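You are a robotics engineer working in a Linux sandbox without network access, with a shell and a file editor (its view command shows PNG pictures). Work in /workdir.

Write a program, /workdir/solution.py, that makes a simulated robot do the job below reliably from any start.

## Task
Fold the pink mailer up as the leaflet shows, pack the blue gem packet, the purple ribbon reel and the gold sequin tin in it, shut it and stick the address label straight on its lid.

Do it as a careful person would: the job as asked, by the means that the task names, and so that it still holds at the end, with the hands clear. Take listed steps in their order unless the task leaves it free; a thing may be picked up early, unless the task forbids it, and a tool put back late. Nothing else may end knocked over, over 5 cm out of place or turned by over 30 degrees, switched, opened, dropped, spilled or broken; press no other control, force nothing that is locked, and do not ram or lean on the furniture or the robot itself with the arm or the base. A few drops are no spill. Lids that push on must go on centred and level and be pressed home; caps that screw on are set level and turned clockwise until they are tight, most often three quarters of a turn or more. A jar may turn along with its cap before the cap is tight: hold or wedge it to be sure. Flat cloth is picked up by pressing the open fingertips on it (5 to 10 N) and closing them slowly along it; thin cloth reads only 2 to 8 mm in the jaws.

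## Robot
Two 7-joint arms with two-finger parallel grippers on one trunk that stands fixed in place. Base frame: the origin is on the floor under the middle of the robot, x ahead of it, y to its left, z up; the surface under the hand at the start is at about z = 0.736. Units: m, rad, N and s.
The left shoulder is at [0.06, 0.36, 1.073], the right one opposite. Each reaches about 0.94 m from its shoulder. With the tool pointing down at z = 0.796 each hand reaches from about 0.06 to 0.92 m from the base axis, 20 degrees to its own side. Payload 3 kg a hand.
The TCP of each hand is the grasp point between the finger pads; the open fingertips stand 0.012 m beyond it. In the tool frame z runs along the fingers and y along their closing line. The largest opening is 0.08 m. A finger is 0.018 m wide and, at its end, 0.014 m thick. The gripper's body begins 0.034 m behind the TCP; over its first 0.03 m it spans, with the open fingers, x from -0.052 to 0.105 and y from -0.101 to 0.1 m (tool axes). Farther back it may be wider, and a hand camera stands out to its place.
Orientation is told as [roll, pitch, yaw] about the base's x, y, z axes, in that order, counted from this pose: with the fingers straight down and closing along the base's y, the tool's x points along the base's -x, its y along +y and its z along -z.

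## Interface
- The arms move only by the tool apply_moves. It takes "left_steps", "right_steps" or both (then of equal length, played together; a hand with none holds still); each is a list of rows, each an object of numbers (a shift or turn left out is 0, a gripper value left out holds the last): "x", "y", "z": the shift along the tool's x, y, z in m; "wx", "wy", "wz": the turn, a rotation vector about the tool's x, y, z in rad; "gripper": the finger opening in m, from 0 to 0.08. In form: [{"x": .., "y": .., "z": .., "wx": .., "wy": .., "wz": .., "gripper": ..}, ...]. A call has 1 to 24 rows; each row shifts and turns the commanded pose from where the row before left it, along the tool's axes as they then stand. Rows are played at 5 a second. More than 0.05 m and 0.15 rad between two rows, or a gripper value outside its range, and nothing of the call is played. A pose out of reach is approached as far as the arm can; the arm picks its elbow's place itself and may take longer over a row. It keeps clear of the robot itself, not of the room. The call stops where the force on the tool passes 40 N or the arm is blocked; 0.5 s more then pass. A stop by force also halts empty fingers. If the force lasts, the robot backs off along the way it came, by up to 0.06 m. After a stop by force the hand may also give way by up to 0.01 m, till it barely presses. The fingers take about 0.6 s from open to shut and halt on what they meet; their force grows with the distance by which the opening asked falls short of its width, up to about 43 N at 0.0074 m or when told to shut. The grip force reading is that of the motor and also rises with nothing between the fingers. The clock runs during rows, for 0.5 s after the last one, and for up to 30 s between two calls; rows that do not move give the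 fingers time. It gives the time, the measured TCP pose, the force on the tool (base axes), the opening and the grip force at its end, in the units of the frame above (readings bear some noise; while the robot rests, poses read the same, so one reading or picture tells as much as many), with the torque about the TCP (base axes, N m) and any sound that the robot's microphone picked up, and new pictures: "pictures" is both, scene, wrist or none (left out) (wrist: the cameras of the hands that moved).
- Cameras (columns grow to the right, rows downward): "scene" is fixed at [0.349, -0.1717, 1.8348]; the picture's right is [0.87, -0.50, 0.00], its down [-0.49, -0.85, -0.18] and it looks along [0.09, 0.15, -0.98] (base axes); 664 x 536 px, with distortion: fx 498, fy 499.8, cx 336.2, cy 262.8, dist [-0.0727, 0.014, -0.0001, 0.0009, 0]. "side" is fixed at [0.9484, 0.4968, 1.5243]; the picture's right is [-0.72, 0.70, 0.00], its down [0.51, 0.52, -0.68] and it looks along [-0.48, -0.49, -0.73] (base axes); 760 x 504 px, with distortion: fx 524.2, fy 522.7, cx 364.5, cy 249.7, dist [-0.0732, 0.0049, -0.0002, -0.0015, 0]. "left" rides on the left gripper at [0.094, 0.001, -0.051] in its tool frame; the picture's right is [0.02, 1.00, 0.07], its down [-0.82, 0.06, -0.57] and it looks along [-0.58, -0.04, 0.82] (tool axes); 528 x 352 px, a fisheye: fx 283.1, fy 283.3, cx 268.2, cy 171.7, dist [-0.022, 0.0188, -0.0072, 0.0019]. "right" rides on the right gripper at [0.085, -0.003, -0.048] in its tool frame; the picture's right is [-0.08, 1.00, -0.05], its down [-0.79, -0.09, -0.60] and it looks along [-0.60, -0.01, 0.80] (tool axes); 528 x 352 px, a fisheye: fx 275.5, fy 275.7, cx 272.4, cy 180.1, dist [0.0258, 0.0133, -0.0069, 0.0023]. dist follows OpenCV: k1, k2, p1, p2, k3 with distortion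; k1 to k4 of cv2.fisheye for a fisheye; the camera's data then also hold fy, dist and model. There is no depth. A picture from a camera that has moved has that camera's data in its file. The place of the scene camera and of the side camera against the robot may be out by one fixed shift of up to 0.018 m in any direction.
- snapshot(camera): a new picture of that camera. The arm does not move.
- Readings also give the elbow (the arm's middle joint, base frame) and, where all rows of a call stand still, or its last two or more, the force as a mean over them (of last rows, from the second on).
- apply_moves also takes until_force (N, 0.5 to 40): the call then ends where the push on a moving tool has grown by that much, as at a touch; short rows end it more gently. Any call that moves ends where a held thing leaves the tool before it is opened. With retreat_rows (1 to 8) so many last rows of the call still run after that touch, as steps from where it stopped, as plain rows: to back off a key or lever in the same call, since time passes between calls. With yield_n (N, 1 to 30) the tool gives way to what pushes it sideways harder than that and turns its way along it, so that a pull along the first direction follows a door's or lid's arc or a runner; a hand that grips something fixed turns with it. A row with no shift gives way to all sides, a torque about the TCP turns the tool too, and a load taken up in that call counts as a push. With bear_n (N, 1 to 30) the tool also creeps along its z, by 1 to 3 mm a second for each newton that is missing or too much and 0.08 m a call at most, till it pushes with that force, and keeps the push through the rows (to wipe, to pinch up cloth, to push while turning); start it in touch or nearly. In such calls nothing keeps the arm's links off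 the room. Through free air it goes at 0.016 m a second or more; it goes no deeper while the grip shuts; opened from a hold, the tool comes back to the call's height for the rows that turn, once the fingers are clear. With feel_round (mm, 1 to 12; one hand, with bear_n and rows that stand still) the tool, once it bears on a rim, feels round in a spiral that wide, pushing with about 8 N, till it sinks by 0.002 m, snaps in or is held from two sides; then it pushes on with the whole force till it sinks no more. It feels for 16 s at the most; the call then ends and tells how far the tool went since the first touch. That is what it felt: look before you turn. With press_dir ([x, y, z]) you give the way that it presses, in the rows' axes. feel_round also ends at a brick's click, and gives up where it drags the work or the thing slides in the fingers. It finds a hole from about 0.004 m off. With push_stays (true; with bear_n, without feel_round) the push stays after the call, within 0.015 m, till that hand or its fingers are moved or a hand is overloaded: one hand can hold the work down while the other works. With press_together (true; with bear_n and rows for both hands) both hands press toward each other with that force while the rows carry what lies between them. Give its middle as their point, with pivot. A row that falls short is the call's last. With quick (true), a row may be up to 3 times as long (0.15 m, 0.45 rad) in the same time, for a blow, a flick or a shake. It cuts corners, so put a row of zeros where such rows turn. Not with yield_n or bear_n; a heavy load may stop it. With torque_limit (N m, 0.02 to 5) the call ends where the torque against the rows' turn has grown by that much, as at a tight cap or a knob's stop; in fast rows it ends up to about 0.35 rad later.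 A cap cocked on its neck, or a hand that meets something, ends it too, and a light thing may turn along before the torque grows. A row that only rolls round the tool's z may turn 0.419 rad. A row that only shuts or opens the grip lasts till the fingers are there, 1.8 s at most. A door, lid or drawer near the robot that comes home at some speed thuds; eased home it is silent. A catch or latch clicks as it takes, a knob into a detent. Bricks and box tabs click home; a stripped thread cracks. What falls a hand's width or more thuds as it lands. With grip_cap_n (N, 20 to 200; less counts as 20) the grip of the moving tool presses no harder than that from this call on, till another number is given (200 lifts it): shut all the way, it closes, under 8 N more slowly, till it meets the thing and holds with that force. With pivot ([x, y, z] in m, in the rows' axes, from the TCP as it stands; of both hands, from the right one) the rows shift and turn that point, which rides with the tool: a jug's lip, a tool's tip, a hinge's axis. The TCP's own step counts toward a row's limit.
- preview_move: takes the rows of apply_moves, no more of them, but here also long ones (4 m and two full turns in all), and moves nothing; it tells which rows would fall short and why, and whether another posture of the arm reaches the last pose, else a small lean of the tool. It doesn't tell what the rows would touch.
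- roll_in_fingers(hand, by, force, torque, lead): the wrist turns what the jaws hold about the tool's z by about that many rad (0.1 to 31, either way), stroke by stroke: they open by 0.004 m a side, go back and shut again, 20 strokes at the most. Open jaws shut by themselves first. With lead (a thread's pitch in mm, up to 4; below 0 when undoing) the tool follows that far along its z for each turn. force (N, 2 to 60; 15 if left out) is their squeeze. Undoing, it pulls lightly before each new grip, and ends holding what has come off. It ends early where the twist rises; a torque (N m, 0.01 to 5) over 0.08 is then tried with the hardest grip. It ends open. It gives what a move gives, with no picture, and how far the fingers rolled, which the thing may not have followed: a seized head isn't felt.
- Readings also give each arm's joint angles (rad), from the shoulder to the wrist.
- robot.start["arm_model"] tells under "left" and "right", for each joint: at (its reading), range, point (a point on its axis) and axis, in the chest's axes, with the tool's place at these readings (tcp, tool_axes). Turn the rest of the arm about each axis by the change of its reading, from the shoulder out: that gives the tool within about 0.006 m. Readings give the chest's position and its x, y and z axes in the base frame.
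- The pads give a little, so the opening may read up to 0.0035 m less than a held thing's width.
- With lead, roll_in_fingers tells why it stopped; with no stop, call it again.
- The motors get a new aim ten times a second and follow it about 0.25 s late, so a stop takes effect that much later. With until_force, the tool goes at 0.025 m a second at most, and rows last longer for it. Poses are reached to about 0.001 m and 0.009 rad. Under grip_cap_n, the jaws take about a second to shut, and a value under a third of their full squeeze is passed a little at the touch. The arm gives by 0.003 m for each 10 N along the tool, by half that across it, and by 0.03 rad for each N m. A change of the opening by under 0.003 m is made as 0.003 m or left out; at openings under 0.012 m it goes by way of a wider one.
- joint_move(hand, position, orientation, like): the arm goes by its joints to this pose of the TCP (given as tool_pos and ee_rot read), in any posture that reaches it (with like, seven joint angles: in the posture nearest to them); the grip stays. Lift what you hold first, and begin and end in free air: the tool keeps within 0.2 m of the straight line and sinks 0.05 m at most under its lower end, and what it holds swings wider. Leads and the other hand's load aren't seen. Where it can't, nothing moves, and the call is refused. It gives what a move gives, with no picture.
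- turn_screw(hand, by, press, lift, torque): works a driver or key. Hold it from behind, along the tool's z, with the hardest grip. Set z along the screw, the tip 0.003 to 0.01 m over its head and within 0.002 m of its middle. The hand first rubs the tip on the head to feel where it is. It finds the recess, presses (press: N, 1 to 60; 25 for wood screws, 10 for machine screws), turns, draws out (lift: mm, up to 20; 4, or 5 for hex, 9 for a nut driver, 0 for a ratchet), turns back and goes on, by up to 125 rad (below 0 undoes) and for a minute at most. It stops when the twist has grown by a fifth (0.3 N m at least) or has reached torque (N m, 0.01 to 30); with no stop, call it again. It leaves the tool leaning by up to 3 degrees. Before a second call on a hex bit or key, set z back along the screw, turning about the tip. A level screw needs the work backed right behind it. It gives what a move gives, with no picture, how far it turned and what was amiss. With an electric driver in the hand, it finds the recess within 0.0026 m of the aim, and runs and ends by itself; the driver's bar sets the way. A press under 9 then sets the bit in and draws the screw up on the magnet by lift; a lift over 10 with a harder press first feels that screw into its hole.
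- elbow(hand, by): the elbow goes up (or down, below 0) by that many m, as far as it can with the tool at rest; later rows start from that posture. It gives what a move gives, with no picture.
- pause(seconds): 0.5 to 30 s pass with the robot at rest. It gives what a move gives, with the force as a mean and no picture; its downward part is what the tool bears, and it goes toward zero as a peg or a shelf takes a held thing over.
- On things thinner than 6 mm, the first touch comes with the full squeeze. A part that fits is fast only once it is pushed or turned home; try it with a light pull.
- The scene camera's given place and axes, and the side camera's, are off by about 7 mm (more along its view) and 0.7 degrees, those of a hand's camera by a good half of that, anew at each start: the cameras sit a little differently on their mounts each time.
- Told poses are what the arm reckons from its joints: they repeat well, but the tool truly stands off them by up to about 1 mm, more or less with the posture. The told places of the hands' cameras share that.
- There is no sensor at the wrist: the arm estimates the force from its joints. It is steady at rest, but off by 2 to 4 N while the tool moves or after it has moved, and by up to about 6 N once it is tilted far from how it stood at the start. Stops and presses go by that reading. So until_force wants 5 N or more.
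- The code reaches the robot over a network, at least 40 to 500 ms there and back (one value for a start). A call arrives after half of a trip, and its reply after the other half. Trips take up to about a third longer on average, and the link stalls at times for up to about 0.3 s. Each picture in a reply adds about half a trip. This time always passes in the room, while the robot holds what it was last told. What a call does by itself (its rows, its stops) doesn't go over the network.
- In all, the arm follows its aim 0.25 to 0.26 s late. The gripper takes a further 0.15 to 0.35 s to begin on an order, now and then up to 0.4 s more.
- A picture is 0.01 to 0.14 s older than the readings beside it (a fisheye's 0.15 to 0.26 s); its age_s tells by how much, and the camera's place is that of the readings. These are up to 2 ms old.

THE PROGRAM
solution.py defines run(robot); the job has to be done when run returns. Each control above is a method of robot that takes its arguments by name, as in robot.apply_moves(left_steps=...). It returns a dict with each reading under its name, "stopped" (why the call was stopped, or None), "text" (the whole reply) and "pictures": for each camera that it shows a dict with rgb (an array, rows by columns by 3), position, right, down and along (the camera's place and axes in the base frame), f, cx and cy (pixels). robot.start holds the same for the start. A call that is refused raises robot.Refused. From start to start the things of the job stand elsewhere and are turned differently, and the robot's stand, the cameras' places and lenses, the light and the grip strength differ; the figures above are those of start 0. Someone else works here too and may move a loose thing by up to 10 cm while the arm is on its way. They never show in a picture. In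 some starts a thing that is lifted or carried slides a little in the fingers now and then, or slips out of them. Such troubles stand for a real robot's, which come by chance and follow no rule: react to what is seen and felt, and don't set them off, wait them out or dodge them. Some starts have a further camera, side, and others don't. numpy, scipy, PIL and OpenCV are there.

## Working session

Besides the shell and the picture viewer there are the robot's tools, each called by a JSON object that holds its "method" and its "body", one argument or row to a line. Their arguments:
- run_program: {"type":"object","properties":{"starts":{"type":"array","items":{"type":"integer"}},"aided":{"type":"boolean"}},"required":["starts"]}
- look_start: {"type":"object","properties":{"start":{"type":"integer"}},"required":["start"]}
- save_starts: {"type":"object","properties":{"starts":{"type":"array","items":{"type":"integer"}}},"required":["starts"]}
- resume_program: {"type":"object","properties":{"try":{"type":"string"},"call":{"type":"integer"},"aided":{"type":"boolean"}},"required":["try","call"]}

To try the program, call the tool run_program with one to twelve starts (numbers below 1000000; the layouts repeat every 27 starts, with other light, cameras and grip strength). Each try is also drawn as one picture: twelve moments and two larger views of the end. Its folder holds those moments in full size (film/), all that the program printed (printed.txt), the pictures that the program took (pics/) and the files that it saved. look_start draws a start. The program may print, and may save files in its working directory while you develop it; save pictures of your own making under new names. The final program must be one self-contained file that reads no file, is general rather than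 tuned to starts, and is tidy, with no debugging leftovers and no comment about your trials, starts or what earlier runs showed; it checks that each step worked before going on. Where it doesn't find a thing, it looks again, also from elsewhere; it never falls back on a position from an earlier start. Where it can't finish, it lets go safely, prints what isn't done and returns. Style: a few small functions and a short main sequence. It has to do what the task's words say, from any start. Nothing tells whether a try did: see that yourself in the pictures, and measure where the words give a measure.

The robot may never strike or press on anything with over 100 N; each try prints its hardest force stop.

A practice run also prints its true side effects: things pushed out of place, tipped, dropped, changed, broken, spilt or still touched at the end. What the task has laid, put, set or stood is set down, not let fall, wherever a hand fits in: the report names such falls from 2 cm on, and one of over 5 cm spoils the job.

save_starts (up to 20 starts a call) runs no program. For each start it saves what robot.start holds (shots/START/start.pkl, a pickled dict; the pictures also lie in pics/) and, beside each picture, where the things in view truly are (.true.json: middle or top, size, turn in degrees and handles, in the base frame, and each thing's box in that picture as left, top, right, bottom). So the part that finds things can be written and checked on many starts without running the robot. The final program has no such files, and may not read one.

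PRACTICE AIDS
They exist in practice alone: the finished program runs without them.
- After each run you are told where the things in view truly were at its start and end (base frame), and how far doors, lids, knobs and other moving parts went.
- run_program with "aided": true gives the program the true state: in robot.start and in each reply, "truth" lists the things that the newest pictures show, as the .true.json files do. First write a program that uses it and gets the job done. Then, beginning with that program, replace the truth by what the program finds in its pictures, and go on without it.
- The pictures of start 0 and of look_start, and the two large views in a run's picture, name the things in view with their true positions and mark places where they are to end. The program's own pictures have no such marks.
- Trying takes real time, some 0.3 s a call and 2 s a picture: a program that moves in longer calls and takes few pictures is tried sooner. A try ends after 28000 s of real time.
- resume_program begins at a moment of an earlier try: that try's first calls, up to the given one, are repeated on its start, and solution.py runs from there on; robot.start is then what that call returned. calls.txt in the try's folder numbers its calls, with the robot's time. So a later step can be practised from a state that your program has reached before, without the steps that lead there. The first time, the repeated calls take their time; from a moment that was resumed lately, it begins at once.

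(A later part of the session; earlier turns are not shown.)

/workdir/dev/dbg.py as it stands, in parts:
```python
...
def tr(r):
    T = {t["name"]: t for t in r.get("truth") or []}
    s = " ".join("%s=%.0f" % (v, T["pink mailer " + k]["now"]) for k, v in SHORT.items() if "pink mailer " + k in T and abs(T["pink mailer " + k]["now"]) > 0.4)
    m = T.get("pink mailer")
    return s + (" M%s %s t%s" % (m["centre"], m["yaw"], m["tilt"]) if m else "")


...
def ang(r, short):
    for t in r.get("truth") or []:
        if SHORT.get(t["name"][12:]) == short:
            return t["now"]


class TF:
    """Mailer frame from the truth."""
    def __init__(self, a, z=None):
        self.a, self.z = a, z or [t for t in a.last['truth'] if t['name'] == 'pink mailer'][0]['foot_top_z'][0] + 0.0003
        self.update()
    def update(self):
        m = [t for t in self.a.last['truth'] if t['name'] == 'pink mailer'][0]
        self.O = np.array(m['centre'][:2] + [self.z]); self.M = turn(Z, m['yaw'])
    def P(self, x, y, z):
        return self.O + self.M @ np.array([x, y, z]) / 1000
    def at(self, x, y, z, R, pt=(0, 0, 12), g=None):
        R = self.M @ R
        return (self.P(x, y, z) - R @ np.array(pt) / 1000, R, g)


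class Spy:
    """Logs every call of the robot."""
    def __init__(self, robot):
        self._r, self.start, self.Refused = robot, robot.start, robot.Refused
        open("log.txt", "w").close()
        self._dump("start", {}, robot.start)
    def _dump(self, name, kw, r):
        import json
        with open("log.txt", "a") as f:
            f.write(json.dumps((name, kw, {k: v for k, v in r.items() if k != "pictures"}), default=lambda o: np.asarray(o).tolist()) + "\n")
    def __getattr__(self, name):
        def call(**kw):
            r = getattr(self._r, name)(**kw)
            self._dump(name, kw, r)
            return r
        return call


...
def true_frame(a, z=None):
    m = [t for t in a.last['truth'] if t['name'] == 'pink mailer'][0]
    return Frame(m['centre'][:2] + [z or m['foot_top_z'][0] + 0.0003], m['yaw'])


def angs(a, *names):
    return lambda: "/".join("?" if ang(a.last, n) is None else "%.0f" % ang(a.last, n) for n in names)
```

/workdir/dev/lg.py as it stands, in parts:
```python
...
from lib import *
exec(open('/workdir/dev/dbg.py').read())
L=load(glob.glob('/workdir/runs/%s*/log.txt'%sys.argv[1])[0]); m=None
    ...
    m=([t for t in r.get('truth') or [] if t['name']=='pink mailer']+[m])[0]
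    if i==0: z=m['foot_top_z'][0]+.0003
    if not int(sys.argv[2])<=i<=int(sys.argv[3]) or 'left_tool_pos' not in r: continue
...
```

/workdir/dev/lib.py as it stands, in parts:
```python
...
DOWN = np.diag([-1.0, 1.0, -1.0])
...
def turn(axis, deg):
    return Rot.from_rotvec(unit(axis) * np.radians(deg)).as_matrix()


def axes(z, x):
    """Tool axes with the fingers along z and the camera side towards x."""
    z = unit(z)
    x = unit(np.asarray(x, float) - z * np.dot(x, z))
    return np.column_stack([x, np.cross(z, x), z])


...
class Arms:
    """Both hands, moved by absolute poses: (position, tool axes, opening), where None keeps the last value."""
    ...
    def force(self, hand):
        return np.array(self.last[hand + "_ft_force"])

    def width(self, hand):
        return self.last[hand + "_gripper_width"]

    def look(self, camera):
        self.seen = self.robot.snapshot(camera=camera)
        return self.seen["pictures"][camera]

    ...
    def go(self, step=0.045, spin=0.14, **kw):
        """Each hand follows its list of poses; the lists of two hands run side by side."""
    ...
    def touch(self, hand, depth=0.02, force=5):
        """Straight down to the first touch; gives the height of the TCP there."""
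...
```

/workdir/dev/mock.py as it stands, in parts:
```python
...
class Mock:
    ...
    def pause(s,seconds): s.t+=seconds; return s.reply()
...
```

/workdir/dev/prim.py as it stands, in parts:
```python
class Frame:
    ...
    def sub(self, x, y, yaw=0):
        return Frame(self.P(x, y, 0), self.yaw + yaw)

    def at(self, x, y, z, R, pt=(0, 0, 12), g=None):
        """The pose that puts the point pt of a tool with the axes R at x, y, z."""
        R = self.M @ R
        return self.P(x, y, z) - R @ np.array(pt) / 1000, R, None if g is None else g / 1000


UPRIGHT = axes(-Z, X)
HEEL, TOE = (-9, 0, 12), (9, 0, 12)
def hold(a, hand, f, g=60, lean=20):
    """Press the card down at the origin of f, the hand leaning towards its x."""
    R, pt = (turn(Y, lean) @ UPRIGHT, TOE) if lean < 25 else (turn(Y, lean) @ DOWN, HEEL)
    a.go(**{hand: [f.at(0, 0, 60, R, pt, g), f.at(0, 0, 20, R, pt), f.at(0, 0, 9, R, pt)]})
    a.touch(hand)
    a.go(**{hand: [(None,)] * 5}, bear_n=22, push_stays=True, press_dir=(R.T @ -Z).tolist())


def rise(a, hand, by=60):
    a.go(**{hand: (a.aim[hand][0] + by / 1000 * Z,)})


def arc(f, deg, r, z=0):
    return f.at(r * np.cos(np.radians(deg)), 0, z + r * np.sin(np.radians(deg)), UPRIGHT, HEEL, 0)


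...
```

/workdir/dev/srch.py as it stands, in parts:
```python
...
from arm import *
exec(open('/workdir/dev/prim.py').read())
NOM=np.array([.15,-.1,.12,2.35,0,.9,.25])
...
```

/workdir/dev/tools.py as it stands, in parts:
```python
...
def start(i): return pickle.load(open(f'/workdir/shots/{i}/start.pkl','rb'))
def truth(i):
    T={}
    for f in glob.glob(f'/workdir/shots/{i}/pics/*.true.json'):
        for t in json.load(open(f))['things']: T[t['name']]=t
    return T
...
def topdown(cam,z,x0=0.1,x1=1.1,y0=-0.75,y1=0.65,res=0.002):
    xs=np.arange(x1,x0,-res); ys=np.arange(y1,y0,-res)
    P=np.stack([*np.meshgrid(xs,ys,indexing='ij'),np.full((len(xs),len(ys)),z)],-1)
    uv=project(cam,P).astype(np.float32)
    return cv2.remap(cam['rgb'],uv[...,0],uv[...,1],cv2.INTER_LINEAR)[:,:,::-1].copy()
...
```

```bash
cd /workdir; python3 - <<'E'
s=open('dev/prim.py').read()
s=s.replace('''    a.go(**{hand: [f.at(0, 0, 60, R, pt, g), f.at(0, 0, 20, R, pt), f.at(0, 0, 9, R, pt)]})''','''    a.go(**{hand: [f.at(0, 0, z, R, pt, g) for z in (60, 35, 20, 13, 10, 9)]})''')
open('dev/prim.py','w').write(s)
E
cat > dev/e10.py <<'E'

def run(robot):
  a = Arms(robot); f = true_frame(a)
  a.go(left=f.at(-200, 0, 150, turn(Z, 180) @ UPRIGHT, g=0), right=f.at(100, 0, 150, UPRIGHT))
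  for names, h, k, L, c, dz in ((['lbe'], (40, 77), (-85, 77), 47, 3, .5), (['lfe'], (40, -77), (-85, -77), 47, 6, .5), (['lw'], (40, 174), (-77, 174), 53, 4, -.5), (['Li', 'Lt'], (-96, 10), (-152.6, 28), 63.4, 4, .5)):
    f = true_frame(a)
    a.go(left=f.at(k[0] - L, k[1], 100, turn(Z, 180) @ UPRIGHT, g=0), right=f.at(h[0] + 30, h[1], 60, turn(Y, 20) @ UPRIGHT))
    a.look('left')
    hold(a, 'right', f.sub(*h), 20); k = f.sub(*k, 180)
    a.go(left=[arc(k, 0, L + 7, z) for z in (60, 35, 20, 12, 8, 6)])
    k.O[2] = a.touch('left') - .012
    A = lambda: sum(ang(a.last, n) for n in names)
    out = []
    for n in (8, 4, 3, 2, 1):
        if A() > 5: break
        a.go(step=.008, left=[arc(k, 0, L + 5, 20), arc(k, 0, L - 8, 20), arc(k, 0, L - 8, 6)] + [arc(k, 0, L - 8, 2)] * 3 + [arc(k, 0, L - 8, 6)] * 2 + [arc(k, 0, L + 6, 6)] * 2)
        a.go(step=.002, left=[arc(k, 0, L + 4, dz)] * 2 + [arc(k, 0, L - c, dz)])
        F = a.force('left')[1]
        a.go(left=[arc(k, t, L - c, dz) for t in np.linspace(0, 40, n + 1)[1:]])
        s = A(); G = a.force('left')[1]
        a.go(step=.008, left=[arc(k, 40, L + 15)] * 2 + [arc(k, 20, L + 15)])
        out.append("%d:(%.0f,%.0f)%.0f>%.0f" % (n, F, G, s, A()))
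    print(names, *out, tr(a.last).split('M')[1][:14])
    rise(a, 'left'); rise(a, 'right')
E
dev/mk prim.py dbg.py e10.py; python3 dev/mock.py 4
```

```text
             gap   28 (8, 8)@98 joint (0.37, 'l4') low  18 ymin -0.49 xmax 0.77
```

{"method": "run_program", "body": {
  "starts": [4],
  "aided": true
}}

```text
start 4: the program ran to its end; ended at 249 s after 117 calls; force stops 1, the hardest at 40 N; side effects: none; picture: runs/028_start4/film.png
truly, at the start (base frame, m): pink mailer middle [0.491, -0.016, 0.741], turned -90.0 degrees; blue gem packet middle [0.458, 0.375, 0.748], turned 4.0 degrees; pink mailer inside top [0.495, -0.016, 0.742], turned -90.0 degrees; purple ribbon reel middle [0.432, 0.299, 0.748], turned 99.0 degrees; gold sequin tin middle [0.336, -0.346, 0.747], turned 60.0 degrees; address label middle [0.581, -0.362, 0.815], turned -58.0 degrees; label feeder middle [0.622, -0.336, 0.777], turned -58.0 degrees; pink mailer right inner wall middle [0.49, -0.202, 0.741], turned to -0.0 degrees (shut 90.0, open 0.0); pink mailer right wall top middle [0.49, -0.169, 0.741], turned to -0.0 degrees (shut 90.0, open 0.0); pink mailer right back ear middle [0.571, -0.124, 0.741], turned to 0.0 degrees (shut 90.0, open 0.0); pink mailer right outer wall middle [0.49, -0.135, 0.741], turned to -0.0 degrees (shut 90.0, open 0.0); pink mailer right lid wing middle [0.653, -0.117, 0.741], turned to 0.0 degrees (shut 90.0, open 0.0); pink mailer left inner wall middle [0.493, 0.17, 0.741], turned to -0.0 degrees (shut 90.0, open 0.0); pink mailer left wall top middle [0.493, 0.137, 0.741], turned to -0.0 degrees (shut 90.0, open 0.0); pink mailer right front ear middle [0.41, -0.123, 0.741], turned to -0.0 degrees (shut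 90.0, open 0.0); pink mailer left outer wall middle [0.492, 0.103, 0.741], turned to -0.0 degrees (shut 90.0, open 0.0)
truly, at the end (base frame, m): pink mailer middle [0.497, -0.022, 0.741], turned -90.0 degrees; blue gem packet middle [0.458, 0.375, 0.748], turned 4.0 degrees; pink mailer inside top [0.501, -0.022, 0.742], turned -90.0 degrees; purple ribbon reel middle [0.432, 0.299, 0.748], turned 99.0 degrees; gold sequin tin middle [0.336, -0.346, 0.747], turned 60.0 degrees; address label middle [0.581, -0.362, 0.815], turned -58.0 degrees; pink mailer left outer wall middle [0.497, 0.097, 0.741], turned to -0.0 degrees (shut 90.0, open 0.0); pink mailer left wall top middle [0.497, 0.131, 0.741], turned to 0.8 degrees (shut 90.0, open 0.0); pink mailer left back ear middle [0.578, 0.085, 0.741], turned to 0.5 degrees (shut 90.0, open 0.0); pink mailer left inner wall middle [0.498, 0.164, 0.742], turned to 0.6 degrees (shut 90.0, open 0.0); pink mailer left front ear middle [0.417, 0.086, 0.741], turned to 0.5 degrees (shut 90.0, open 0.0); pink mailer back wall middle [0.579, -0.022, 0.741], turned to -0.0 degrees (shut 90.0, open 0.0); pink mailer front wall middle [0.415, -0.021, 0.741], turned to 0.0 degrees (shut 90.0, open 0.0); pink mailer left lid wing middle [0.66, 0.077, 0.741], turned to 1.0 degrees (shut 90.0, open 0.0); pink mailer lid middle [0.659, -0.023, 0.741], turned to 0.0 degrees (shut 90.0, open 0.0); pink mailer right outer wall middle [0.496, -0.141, 0.741], turned to 0.0 degrees (shut 90.0, open 0.0)
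truly, parts that move: pink mailer right inner wall turns from 90 (shut) to 0 (open) degrees: -0 at the start, -0 to -0 on the way, -0 at the end; pink mailer right wall top turns from 90 (shut) to 0 (open) degrees: -0 at the start, -0 to -0 on the way, -0 at the end; pink mailer right back ear turns from 90 (shut) to 0 (open) degrees: 0 at the start, 0 to 0 on the way, 0 at the end; pink mailer right outer wall turns from 90 (shut) to 0 (open) degrees: -0 at the start, -0 to -0 on the way, 0 at the end; pink mailer right lid wing turns from 90 (shut) to 0 (open) degrees: 0 at the start, 0 to 0.1 on the way, 0.1 at the end; pink mailer left inner wall turns from 90 (shut) to 0 (open) degrees: -0 at the start, -0 to 0.6 on the way, 0.6 at the end; pink mailer left wall top turns from 90 (shut) to 0 (open) degrees: -0 at the start, -0 to 0.8 on the way, 0.8 at the end; pink mailer right front ear turns from 90 (shut) to 0 (open) degrees: -0 at the start, -0 to -0 on the way, 0 at the end
['lbe'] 8:(4,-2)1>1 4:(6,-3)1>1 3:(7,-2)1>1 2:(6,-1)1>1 1:(5,-3)0>0 [0.493, -0.017
['lfe'] 8:(12,-1)1>1 4:(12,-2)1>1 3:(14,-2)1>1 2:(14,-1)1>1 1:(12,-1)0>0 [0.493, -0.019
['lw'] 8:(2,-2)1>1 4:(3,-0)1>1 3:(3,-0)1>1 2:(5,-2)1>1 1:(3,-3)1>1 [0.494, -0.019
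  ! t=201 stopped in row 10 (left hand): the force on the tool passed its limit at 40 N (the readings are from after the stop); the commanded pose is now the measured one
['Li', 'Lt'] 8:(1,-1)0>0 4:(-1,-2)1>1 3:(-2,-1)0>0 2:(-2,-2)0>0 1:(0,-2)1>1 [0.496, -0.022
```

```bash
cd /workdir
cat > dev/e10.py <<'E'

def run(robot):
  a = Arms(robot); f = true_frame(a)
  a.go(left=f.at(-200, 0, 150, turn(Z, 180) @ UPRIGHT, g=0), right=f.at(100, 0, 150, UPRIGHT))
  for names, h, k, L in ((['lbe'], (75, 77), (-85, 77), 47),):
    a.go(left=f.at(k[0] - L, k[1], 100, turn(Z, 180) @ UPRIGHT, g=0), right=f.at(h[0] + 30, h[1], 60, turn(Y, 20) @ UPRIGHT))
    a.look('left')
    hold(a, 'right', f.sub(*h), 20); k = f.sub(*k, 180)
    A = lambda: sum(ang(a.last, n) for n in names)
    for name, R0, pt, leans in (('side', UPRIGHT, HEEL, (0, 6, 12, 20, 30)), ('back', axes(-Z, Y), (0, -14, 12), (0, 10))):
      for lean in leans:
        R = turn(Y, -lean) @ R0
        P = lambda t, r, z=0: k.at(r * np.cos(np.radians(t)), 0, z + r * np.sin(np.radians(t)), R, pt, 0)
        a.go(left=[P(0, L + 7, z) for z in (40, 20, 12, 8, 6)])
        k.O[2] += a.touch('left') - P(0, L)[0][2]
        out = []
        for c in (2.5, 5):
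          for dz in (-.3, .7):
            a.go(step=.008, left=[P(0, L + 5, 20), P(0, L - 8, 20), P(0, L - 8, 6)] + [P(0, L - 8, 2)] * 3 + [P(0, L - 8, 6)] * 2 + [P(0, L + 6, 6)] * 2)
            r = L - c + 3 * np.tan(np.radians(lean))
            a.go(step=.0015, left=[P(0, L + 5, dz)] * 2 + [P(0, r, dz)])
            s = "(%.0f)" % a.force('left')[1]
            for t in (4, 8, 12):
                a.go(step=.002, left=P(t, r, dz)); s += "%.0f," % A()
            out.append(s)
            a.go(step=.008, left=[P(12, L + 10)] * 2)
        print(name, lean, round(k.O[2], 4), *out, tr(a.last).split('M')[1][:14])
    rise(a, 'left'); rise(a, 'right')
    a.go(left=f.at(-250, 0, 150, turn(Z, 180) @ UPRIGHT, g=0))
    for lean in (0, 20):
      R = turn(Y, lean) @ UPRIGHT
      a.go(right=[f.at(0, 0, z, R, TOE, 60) for z in (60, 30, 15, 10)]); a.touch('right')
      p = a.aim['right'][0]
      for d in (2, 5):
        a.go(step=.003, right=[(p - d / 1000 * Z,), (p - d / 1000 * Z + .03 * Y,)]); print(lean, d, a.force('right'), tr(a.last).split('M')[1][:14])
        a.go(step=.003, right=[(p - d / 1000 * Z,)])
      rise(a, 'right')
E
dev/mk prim.py dbg.py e10.py; python3 dev/mock.py 4
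```

```text
             gap   16 (6, 5)@129 joint (0.47, 'l4') low  13 ymin -0.49 xmax 0.68
```

{"method": "run_program", "body": {
  "starts": [4],
  "aided": true
}}

```text
start 4: the program ran to its end; ended at 393 s after 205 calls; force stops 0; side effects: none; picture: runs/029_start4/film.png
truly, at the start (base frame, m): pink mailer middle [0.491, -0.016, 0.741], turned -90.0 degrees; blue gem packet middle [0.458, 0.375, 0.748], turned 4.0 degrees; pink mailer inside top [0.495, -0.016, 0.742], turned -90.0 degrees; purple ribbon reel middle [0.432, 0.299, 0.748], turned 99.0 degrees; gold sequin tin middle [0.336, -0.346, 0.747], turned 60.0 degrees; address label middle [0.581, -0.362, 0.815], turned -58.0 degrees; label feeder middle [0.622, -0.336, 0.777], turned -58.0 degrees; pink mailer right inner wall middle [0.49, -0.202, 0.741], turned to -0.0 degrees (shut 90.0, open 0.0); pink mailer right wall top middle [0.49, -0.169, 0.741], turned to -0.0 degrees (shut 90.0, open 0.0); pink mailer right back ear middle [0.571, -0.124, 0.741], turned to 0.0 degrees (shut 90.0, open 0.0); pink mailer right outer wall middle [0.49, -0.135, 0.741], turned to -0.0 degrees (shut 90.0, open 0.0); pink mailer right lid wing middle [0.653, -0.117, 0.741], turned to 0.0 degrees (shut 90.0, open 0.0); pink mailer left inner wall middle [0.493, 0.17, 0.741], turned to -0.0 degrees (shut 90.0, open 0.0); pink mailer left wall top middle [0.493, 0.137, 0.741], turned to -0.0 degrees (shut 90.0, open 0.0); pink mailer right front ear middle [0.41, -0.123, 0.741], turned to -0.0 degrees (shut 90.0, open 0.0); pink mailer left outer wall middle [0.492, 0.103, 0.741], turned to -0.0 degrees (shut 90.0, open 0.0)
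truly, at the end (base frame, m): pink mailer middle [0.5, -0.016, 0.741], turned -90.0 degrees; blue gem packet middle [0.458, 0.375, 0.748], turned 4.0 degrees; pink mailer inside top [0.504, -0.016, 0.742], turned -90.0 degrees; purple ribbon reel middle [0.432, 0.299, 0.748], turned 99.0 degrees; gold sequin tin middle [0.336, -0.346, 0.747], turned 60.0 degrees; address label middle [0.581, -0.362, 0.815], turned -58.0 degrees; pink mailer front wall middle [0.419, -0.015, 0.741], turned to 0.0 degrees (shut 90.0, open 0.0); pink mailer back wall middle [0.583, -0.016, 0.741], turned to 0.0 degrees (shut 90.0, open 0.0); pink mailer left outer wall middle [0.501, 0.103, 0.741], turned to 0.0 degrees (shut 90.0, open 0.0); pink mailer right outer wall middle [0.499, -0.135, 0.741], turned to 0.0 degrees (shut 90.0, open 0.0); pink mailer left front ear middle [0.421, 0.093, 0.741], turned to 0.0 degrees (shut 90.0, open 0.0); pink mailer right front ear middle [0.419, -0.122, 0.741], turned to 0.0 degrees (shut 90.0, open 0.0); pink mailer left back ear middle [0.582, 0.091, 0.741], turned to 0.0 degrees (shut 90.0, open 0.0); pink mailer right back ear middle [0.58, -0.124, 0.741], turned to 0.1 degrees (shut 90.0, open 0.0); pink mailer left wall top middle [0.502, 0.137, 0.741], turned to -0.0 degrees (shut 90.0, open 0.0); pink mailer right wall top middle [0.499, -0.168, 0.741], turned to -0.0 degrees (shut 90.0, open 0.0)
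truly, parts that move: pink mailer right inner wall turns from 90 (shut) to 0 (open) degrees: -0 at the start, -0 to -0 on the way, -0 at the end; pink mailer right wall top turns from 90 (shut) to 0 (open) degrees: -0 at the start, -0 to -0 on the way, -0 at the end; pink mailer right back ear turns from 90 (shut) to 0 (open) degrees: 0 at the start, 0 to 0.1 on the way, 0.1 at the end; pink mailer right outer wall turns from 90 (shut) to 0 (open) degrees: -0 at the start, -0 to -0 on the way, 0 at the end; pink mailer right lid wing turns from 90 (shut) to 0 (open) degrees: 0 at the start, 0 to 0.1 on the way, 0.1 at the end; pink mailer left inner wall turns from 90 (shut) to 0 (open) degrees: -0 at the start, -0 to -0 on the way, -0 at the end; pink mailer left wall top turns from 90 (shut) to 0 (open) degrees: -0 at the start, -0 to -0 on the way, -0 at the end; pink mailer right front ear turns from 90 (shut) to 0 (open) degrees: -0 at the start, -0 to -0 on the way, 0 at the end
side 0 0.739 (4)2,5,1, (4)4,1,1, (11)1,5,1, (6)2,6,1, [0.493, -0.017
side 6 0.7386 (3)4,8,0, (2)4,8,0, (7)2,6,10, (7)2,6,10, [0.494, -0.017
side 12 0.7387 (3)2,6,10, (1)0,0,0, (7)2,6,11, (7)0,0,0, [0.495, -0.017
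side 20 0.7385 (3)2,5,9, (0)1,0,0, (6)1,4,9, (4)2,6,10, [0.495, -0.017
side 30 0.7386 (-2)0,0,0, (-3)0,0,0, (2)0,0,0, (2)0,0,0, [0.495, -0.017
back 0 0.739 (0)2,7,10, (1)5,7,11, (5)1,5,9, (4)3,7,10, [0.495, -0.017
back 10 0.7389 (2)3,6,10, (2)2,6,10, (6)2,5,9, (4)3,6,10, [0.495, -0.017
0 2 [-0.3 -3.1  7.2] [0.495, 0.001,
0 5 [ 0.8 -6.7 12.8] [0.496, 0.006,
20 2 [-0.6 -4.3  8.3] [0.498, 0.004,
20 5 [ 1.2 -6.7 13.7] [0.501, 0.009,
```

```bash
cd /workdir
cat > dev/e10.py <<'E'

def run(robot):
  a = Arms(robot); f = true_frame(a)
  BACK = axes(-Z, Y), (0, -14, 12); SIDE = UPRIGHT, HEEL
  a.go(left=f.at(-200, 0, 150, turn(Z, 180) @ UPRIGHT, g=0), right=f.at(100, 0, 150, UPRIGHT))
  for names, h, k, L, (R0, pt), lean, roll, pre in ((['lbe'], (75, 77), (-85, 77), 47, BACK, 0, 0, 0), (['lfe'], (75, -77), (-85, -77), 47, BACK, 0, .5, 0), (['lw'], (70, 174), (-77, 174), 53, SIDE, 8, .5, 0), (['Li', 'Lt'], (-96, 10), (-152.6, 28), 63.4, SIDE, 0, 0, 5)):
    f = true_frame(a)
    a.go(left=f.at(k[0] - L, k[1], 100, turn(Z, 180) @ R0, g=0), right=f.at(h[0] + 30, h[1], 80, turn(Y, 20) @ UPRIGHT))
    a.look('left')
    hold(a, 'right', f.sub(*h), 20); k = f.sub(*k, 180)
    A = lambda: sum(ang(a.last, n) for n in names)
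    P = lambda t, r, z=0: k.at(r * np.cos(np.radians(t)), 0, z + r * np.sin(np.radians(t)), turn(Y, -lean - roll * t) @ R0, pt, 0)
    a.go(left=[P(0, L + 7, z) for z in (40, 20, 12, 8, 6)])
    k.O[2] += a.touch('left') - P(0, L)[0][2]
    if pre:
        a.go(step=.0015, left=[P(0, L + 5)] * 2 + [P(0, L - 4), P(pre, L - 4), P(pre, L + 4)])
    a.go(step=.0015, left=[P(0, L + 5)] * 2 + [P(0, L - 4)])
    s = "(%.0f)" % a.force('left')[1]
    for t in (6, 12, 16, 20, 24, 28, 32, 36):
        a.go(step=.002, left=P(t, L - 4)); s += "%.0f(%.0f) " % (A(), a.force('left')[1])
    a.go(step=.008, left=[P(t, L + 15)] * 2 + [P(20, L + 15)])
    print(names, s, '>', A(), tr(a.last).split('M')[1][:14])
    rise(a, 'right', 20)
    if not pre: rise(a, 'left')
  if 1:
    A = angs(a, 'Li', 'Lt')
    hold(a, 'right', f.sub(10, 0))
    a.go(step=.003, left=[arc(k, 0, L + 5, 1)] + [arc(k, t, L - 5, 1) for t in range(0, 61, 5)])
    low = 60; out = []
    for top, wait in ((90, 0), (150, 10), (160, 10), (170, 10), (178, 20)):
        a.go(left=[arc(k, t, 46, 3) for t in list(range(low, top, 15)) + [top]], step=0.01)
        if wait: a.last = a.robot.pause(seconds=wait)
        s = A() + " F%.0f" % a.force('left')[2]
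        low = 45
        a.go(left=[arc(k, t, 46, 3) for t in list(range(top, low, -15)) + [low]], step=0.015)
        out.append("%d: %s > %s" % (top, s, A()))
    print(" | ".join(out))
    rev = lambda t: k.at(48 * np.cos(np.radians(t)), 0, 48 * np.sin(np.radians(t)) + 4, UPRIGHT, TOE)
    a.go(left=[arc(k, 0, 50, 80), arc(k, 0, -54, 80), rev(140)])
    for lo, wait in ((45, 0), (0, 0), (0, 15)):
        a.go(left=[rev(t) for t in range(135, lo - 1, -15)], step=0.015)
        if wait: a.last = a.robot.pause(seconds=wait)
        s = A()
        a.go(left=[rev(t) for t in range(lo, 140, 15)], step=0.015)
        print(lo, wait, s, '>', A())
E
dev/mk prim.py dbg.py e10.py; python3 dev/mock.py 4
```

```text
             gap   26 (6, 5)@55 joint (0.35, 'r4') low  18 ymin -0.49 xmax 0.77
```

{"method": "run_program", "body": {
  "starts": [4],
  "aided": true
}}

```text
start 4: the program ran to its end; ended at 250 s after 104 calls; force stops 0; side effects: kit box is still touched; picture: runs/030_start4/film.png
truly, at the start (base frame, m): pink mailer middle [0.491, -0.016, 0.741], turned -90.0 degrees; blue gem packet middle [0.458, 0.375, 0.748], turned 4.0 degrees; pink mailer inside top [0.495, -0.016, 0.742], turned -90.0 degrees; purple ribbon reel middle [0.432, 0.299, 0.748], turned 99.0 degrees; gold sequin tin middle [0.336, -0.346, 0.747], turned 60.0 degrees; address label middle [0.581, -0.362, 0.815], turned -58.0 degrees; label feeder middle [0.622, -0.336, 0.777], turned -58.0 degrees; pink mailer right inner wall middle [0.49, -0.202, 0.741], turned to -0.0 degrees (shut 90.0, open 0.0); pink mailer right wall top middle [0.49, -0.169, 0.741], turned to -0.0 degrees (shut 90.0, open 0.0); pink mailer right back ear middle [0.571, -0.124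, 0.741], turned to 0.0 degrees (shut 90.0, open 0.0); pink mailer right outer wall middle [0.49, -0.135, 0.741], turned to -0.0 degrees (shut 90.0, open 0.0); pink mailer right lid wing middle [0.653, -0.117, 0.741], turned to 0.0 degrees (shut 90.0, open 0.0); pink mailer left inner wall middle [0.493, 0.17, 0.741], turned to -0.0 degrees (shut 90.0, open 0.0); pink mailer left wall top middle [0.493, 0.137, 0.741], turned to -0.0 degrees (shut 90.0, open 0.0); pink mailer right front ear middle [0.41, -0.123, 0.741], turned to -0.0 degrees (shut 90.0, open 0.0); pink mailer left outer wall middle [0.492, 0.103, 0.741], turned to -0.0 degrees (shut 90.0, open 0.0)
truly, at the end (base frame, m): pink mailer middle [0.493, -0.017, 0.741], turned -90.0 degrees; blue gem packet middle [0.458, 0.375, 0.748], turned 4.0 degrees; pink mailer inside top [0.497, -0.017, 0.742], turned -90.0 degrees; purple ribbon reel middle [0.432, 0.299, 0.748], turned 99.0 degrees; gold sequin tin middle [0.336, -0.346, 0.747], turned 60.0 degrees; address label middle [0.581, -0.362, 0.815], turned -58.0 degrees; pink mailer left outer wall middle [0.494, 0.102, 0.741], turned to -0.0 degrees (shut 90.0, open 0.0); pink mailer left wall top middle [0.495, 0.136, 0.742], turned to 16.4 degrees (shut 90.0, open 0.0); pink mailer left back ear middle [0.575, 0.089, 0.745], turned to 10.6 degrees (shut 90.0, open 0.0); pink mailer front wall middle [0.412, -0.017, 0.741], turned to 0.0 degrees (shut 90.0, open 0.0); pink mailer left inner wall middle [0.495, 0.166, 0.755], turned to 8.6 degrees (shut 90.0, open 0.0); pink mailer back wall middle [0.576, -0.018, 0.741], turned to 0.0 degrees (shut 90.0, open 0.0); pink mailer right outer wall middle [0.493, -0.136, 0.741], turned to 0.0 degrees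 (shut 90.0, open 0.0); pink mailer left front ear middle [0.414, 0.091, 0.745], turned to 10.8 degrees (shut 90.0, open 0.0); pink mailer right front ear middle [0.412, -0.124, 0.741], turned to 0.0 degrees (shut 90.0, open 0.0); pink mailer right back ear middle [0.573, -0.125, 0.741], turned to 0.0 degrees (shut 90.0, open 0.0)
truly, parts that move: pink mailer right inner wall turns from 90 (shut) to 0 (open) degrees: -0 at the start, -0 to -0 on the way, -0 at the end; pink mailer right wall top turns from 90 (shut) to 0 (open) degrees: -0 at the start, -0 to -0 on the way, -0 at the end; pink mailer right back ear turns from 90 (shut) to 0 (open) degrees: 0 at the start, 0 to 0.1 on the way, 0 at the end; pink mailer right outer wall turns from 90 (shut) to 0 (open) degrees: -0 at the start, -0 to -0 on the way, 0 at the end; pink mailer right lid wing turns from 90 (shut) to 0 (open) degrees: 0 at the start, 0 to 0.1 on the way, 0.1 at the end; pink mailer left inner wall turns from 90 (shut) to 0 (open) degrees: -0 at the start, -1.2 to 25.8 on the way, 8.6 at the end; pink mailer left wall top turns from 90 (shut) to 0 (open) degrees: -0 at the start, -5.4 to 156.1 on the way, 16.4 at the end; pink mailer right front ear turns from 90 (shut) to 0 (open) degrees: -0 at the start, -0 to -0 on the way, 0 at the end
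['lbe'] (3)4(4) 10(3) 14(4) 17(4) 20(4) 25(5) 28(6) 32(6)  > 10.6 [0.492, -0.016
['lfe'] (7)4(4) 10(6) 14(5) 16(5) 21(4) 25(5) 28(6) 32(7)  > 10.8 [0.492, -0.017
['lw'] (1)1(-1) 1(-2) 1(-3) 1(-3) 1(-2) 1(-1) 1(-1) 1(-1)  > 0.9 [0.492, -0.017
['Li', 'Lt'] (6)8(5) 13(4) 17(2) 21(3) 25(2) 28(3) 32(3) 36(3)  > 2.7 [0.493, -0.017
90: 16/72 F5 > 8/48 | 150: 11/138 F2 > 4/82 | 160: 9/151 F2 > 4/91 | 170: 16/156 F3 > 6/93 | 178: 26/154 F8 > 13/93
45 0 6/36 > 9/65
0 0 5/-5 > 9/23
0 15 5/-5 > 9/16
```

```bash
cd /workdir
cat > dev/a.py <<'E'
from tools import *
ims=[]
for i in range(27):
    s=start(i); T=truth(i); z=T['pink mailer']['foot_top_z'][0]
    im=topdown(s['pictures']['scene'],z,.15,1.1,-.7,.6,.004)
    for x in (.3,.5,.7,.9): cv2.line(im,(0,int((1.1-x)/.004)),(12,int((1.1-x)/.004)),(0,0,255),1)
    for y in (-.4,-.2,0,.2,.4): cv2.line(im,(int((.6-y)/.004),225),(int((.6-y)/.004),240),(0,0,255),1)
    cv2.putText(im,str(i),(15,15),0,.5,(0,255,255),1); ims.append(im)
ims+=[ims[0]*0]*3
cv2.imwrite('v/a.png',np.vstack([np.hstack(ims[i:i+6]) for i in range(0,30,6)]))
E
python3 dev/a.py
```

```text
(no output)
```

View /workdir/v/a.png

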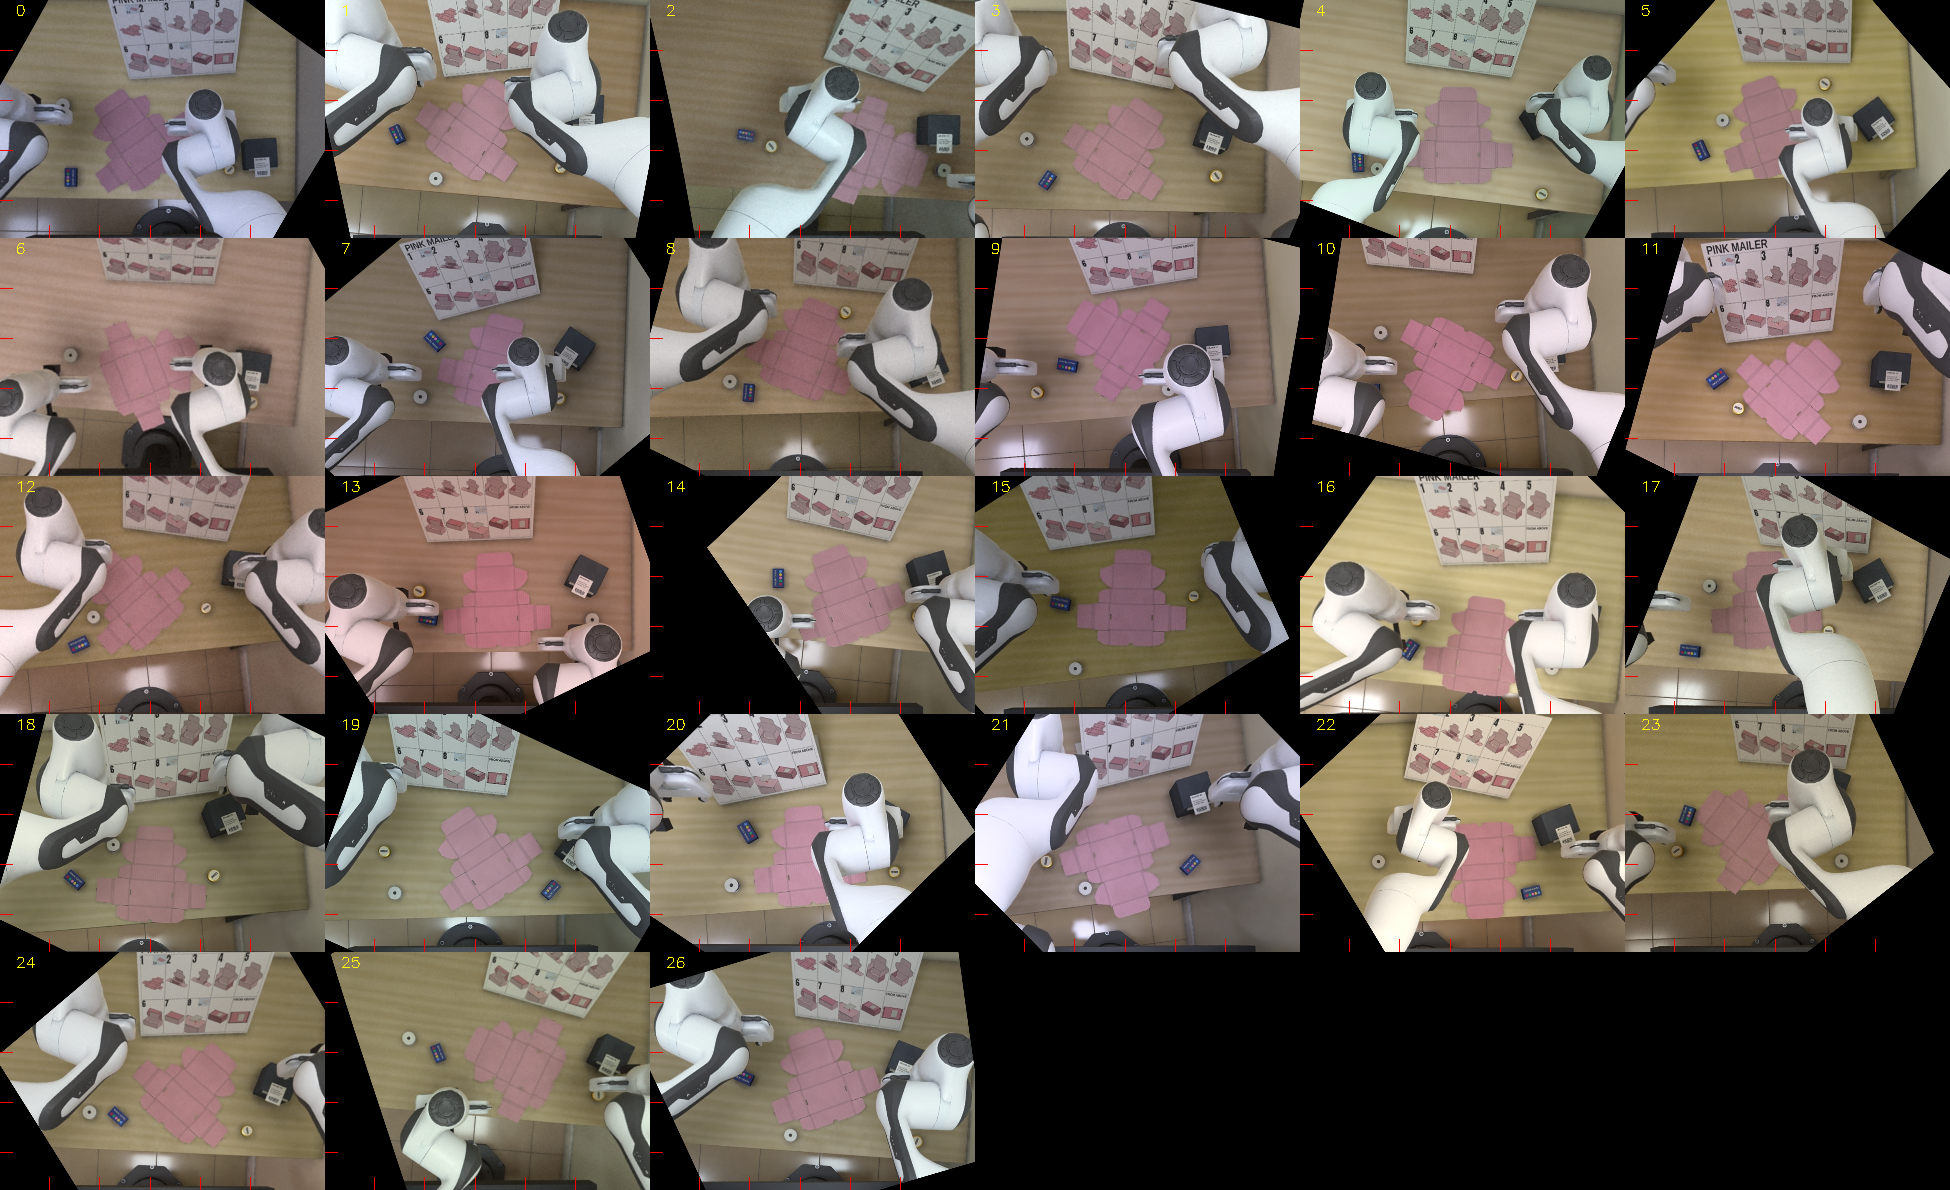

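```bash
cd /workdir
cat > dev/prim.py <<'E'


class Frame:
    """A frame on the table, in mm; it may be mirrored."""

    def __init__(self, origin, M):
        self.O, self.M = np.array(origin, float), M

    def P(self, x, y, z):
        return self.O + self.M @ np.array([x, y, z]) / 1000

    def sub(self, x, y, yaw=0):
        return Frame(self.P(x, y, 0), self.M @ turn(Z, yaw))

    def side(self, hand):
        """The frame whose x points to that hand's side."""
        return Frame(self.O, self.M @ np.diag([1 if hand == "right" else -1, 1, 1]))

    def at(self, x, y, z, R, pt=(0, 0, 12), g=None):
        """The pose that puts the point pt of a tool with the axes R at x, y, z."""
        R = self.M @ R
        return self.P(x, y, z) - R @ np.array(pt) / 1000, axes(R[:, 2], R[:, 0]), None if g is None else g / 1000


OUT, FRONT = axes(-Z, X), axes(-Z, -Y)
TIP, HEEL, TOE, TCP = (0, 0, 12), (-9, 0, 12), (9, 0, 12), (0, 0, 0)


def polar(r, deg):
    return r * np.cos(np.radians(deg)), r * np.sin(np.radians(deg))


def move(a, hand, way, step=45, **kw):
    return a.go(step=step / 1000, **{hand: way}, **kw)


def rise(a, hand, by=60, g=None):
    move(a, hand, (a.aim[hand][0] + by / 1000 * Z, None, None if g is None else g / 1000))


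def jaws(a, hand, g):
    move(a, hand, [(None, None, g / 1000)] * 2)
    return a.width(hand) * 1000


def wait(a, seconds):
    a.last = a.robot.pause(seconds=seconds)


def hold(a, hand, f, g=60, lean=20):
    """Press the card down at the origin of f, the hand leaning towards its x."""
    R, pt = (turn(Y, lean) @ OUT, TOE) if lean < 25 else (turn(Y, lean) @ DOWN, HEEL)
    move(a, hand, [f.at(0, 0, z, R, pt, g) for z in (50, 30, 18, 12, 10, 9)])
    a.touch(hand)
    move(a, hand, [(None,)] * 5, bear_n=24, push_stays=True, press_dir=(R.T @ -Z).tolist())


def pry(a, hand, f, L, top, camera=-Y, g=0, show=lambda: ""):
    """Fold a flat flap of length L, whose crease is the y axis of f, with the back of a finger on its edge."""
    R = turn(Y, -2) @ axes(-Z, camera)
    pt = (0, -(14 + g / 2) * np.sign(R[0, 1]), 12)

    def at(x, z):
        return f.at(x, 0, z, R, pt, g)
    move(a, hand, [at(L - 8, z) for z in (90, 50, 30, 18, 12, 10, 9)])
    z0 = (a.touch(hand) - at(0, 3.3)[0][2]) * 1000
    move(a, hand, [at(L - 8, z0 + 7), at(L + 6, z0 + 7), at(L + 6, z0), at(L + 6, z0)], 3)
    move(a, hand, [at(L - 4.5, z0)], 1.5); out = [np.round(f.M.T @ a.force(hand)), round(z0, 1)]
    arc = [polar(np.interp(t, (0, 45, 90), (L - 4.5, L - 4.5, L - 14)), t) for t in range(0, top + 1, 5)]
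    arc = [at(x, z + z0 + np.interp(5 * i, (45, 150), (0, 3))) for i, (x, z) in enumerate(arc)]
    move(a, hand, arc[:8], 2.5); out += [show(), np.round(f.M.T @ a.force(hand))]
    move(a, hand, arc[8:12], 5); out += [show(), np.round(f.M.T @ a.force(hand))]
    move(a, hand, arc[12:], 6); out += [show(), np.round(f.M.T @ a.force(hand))]
    wait(a, 15)
    move(a, hand, arc[:17:-2] + [at(L - 5, L - 10), at(L, 90)], 15)
    print(*out, '>', show())
E
python3 - <<'E'
s=open('dev/dbg.py').read()
s=s.replace("[z or m['foot_top_z'][0] + 0.0003], m['yaw'])","[z or m['foot_top_z'][0] + 0.0003], turn(Z, m['yaw']))")
i=s.index('class TF'); j=s.index('class Spy')
s=s[:i]+s[j:]
open('dev/dbg.py','w').write(s)
E
cat > dev/fold.py <<'E'


def front_wall(a, f):
    a.go(right=f.at(40, -150, 130, OUT, g=80), left=f.at(-120, 20, 100, turn(Z, -50) @ OUT))
    a.look('right')
    hold(a, "left", f.sub(-50, 20, 150), 40, 43)
    pry(a, "right", f.sub(35, -51.5, -90), 60.5, 160, Y, 80, angs(a, 'F'))
E
cat > dev/e11.py <<'E'

def run(robot):
    a = Arms(robot); f = true_frame(a)
    print('# F'); front_wall(a, f)
E
dev/mk prim.py fold.py dbg.py e11.py; python3 dev/mock.py 15;  python3 dev/mock.py 15 .42 .08 -90; python3 dev/mock.py 15 .6 .08 -90
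sed -i 's/f.sub(-50, 20, 150), 40, 43)/f.sub(-60, 10, 180), 50)/; s/turn(Z, -50) @ OUT/turn(Z, -179) @ OUT/' dev/fold.py; dev/mk prim.py fold.py dbg.py e11.py; python3 dev/mock.py 15;  python3 dev/mock.py 15 .42 .08 -90; python3 dev/mock.py 15 .6 .08 -90
```

```text
F            gap    4 (8, 8)@12 joint (0.43, 'r4') low  14 ymin -0.49 xmax 0.69
F            gap    4 (8, 8)@12 joint (0.35, 'l4') low  14 ymin -0.49 xmax 0.63
F            gap    4 (8, 8)@12 joint (0.69, 'l4') low  14 ymin -0.49 xmax 0.75
F            gap   28 (8, 8)@12 joint (0.43, 'r4') low  18 ymin -0.49 xmax 0.65
F            gap   15 (6, 6)@12 joint (0.0, 'l7') low  18 ymin -0.49 xmax 0.63
F            gap   28 (8, 8)@12 joint (0.58, 'l7') low  18 ymin -0.49 xmax 0.72
```

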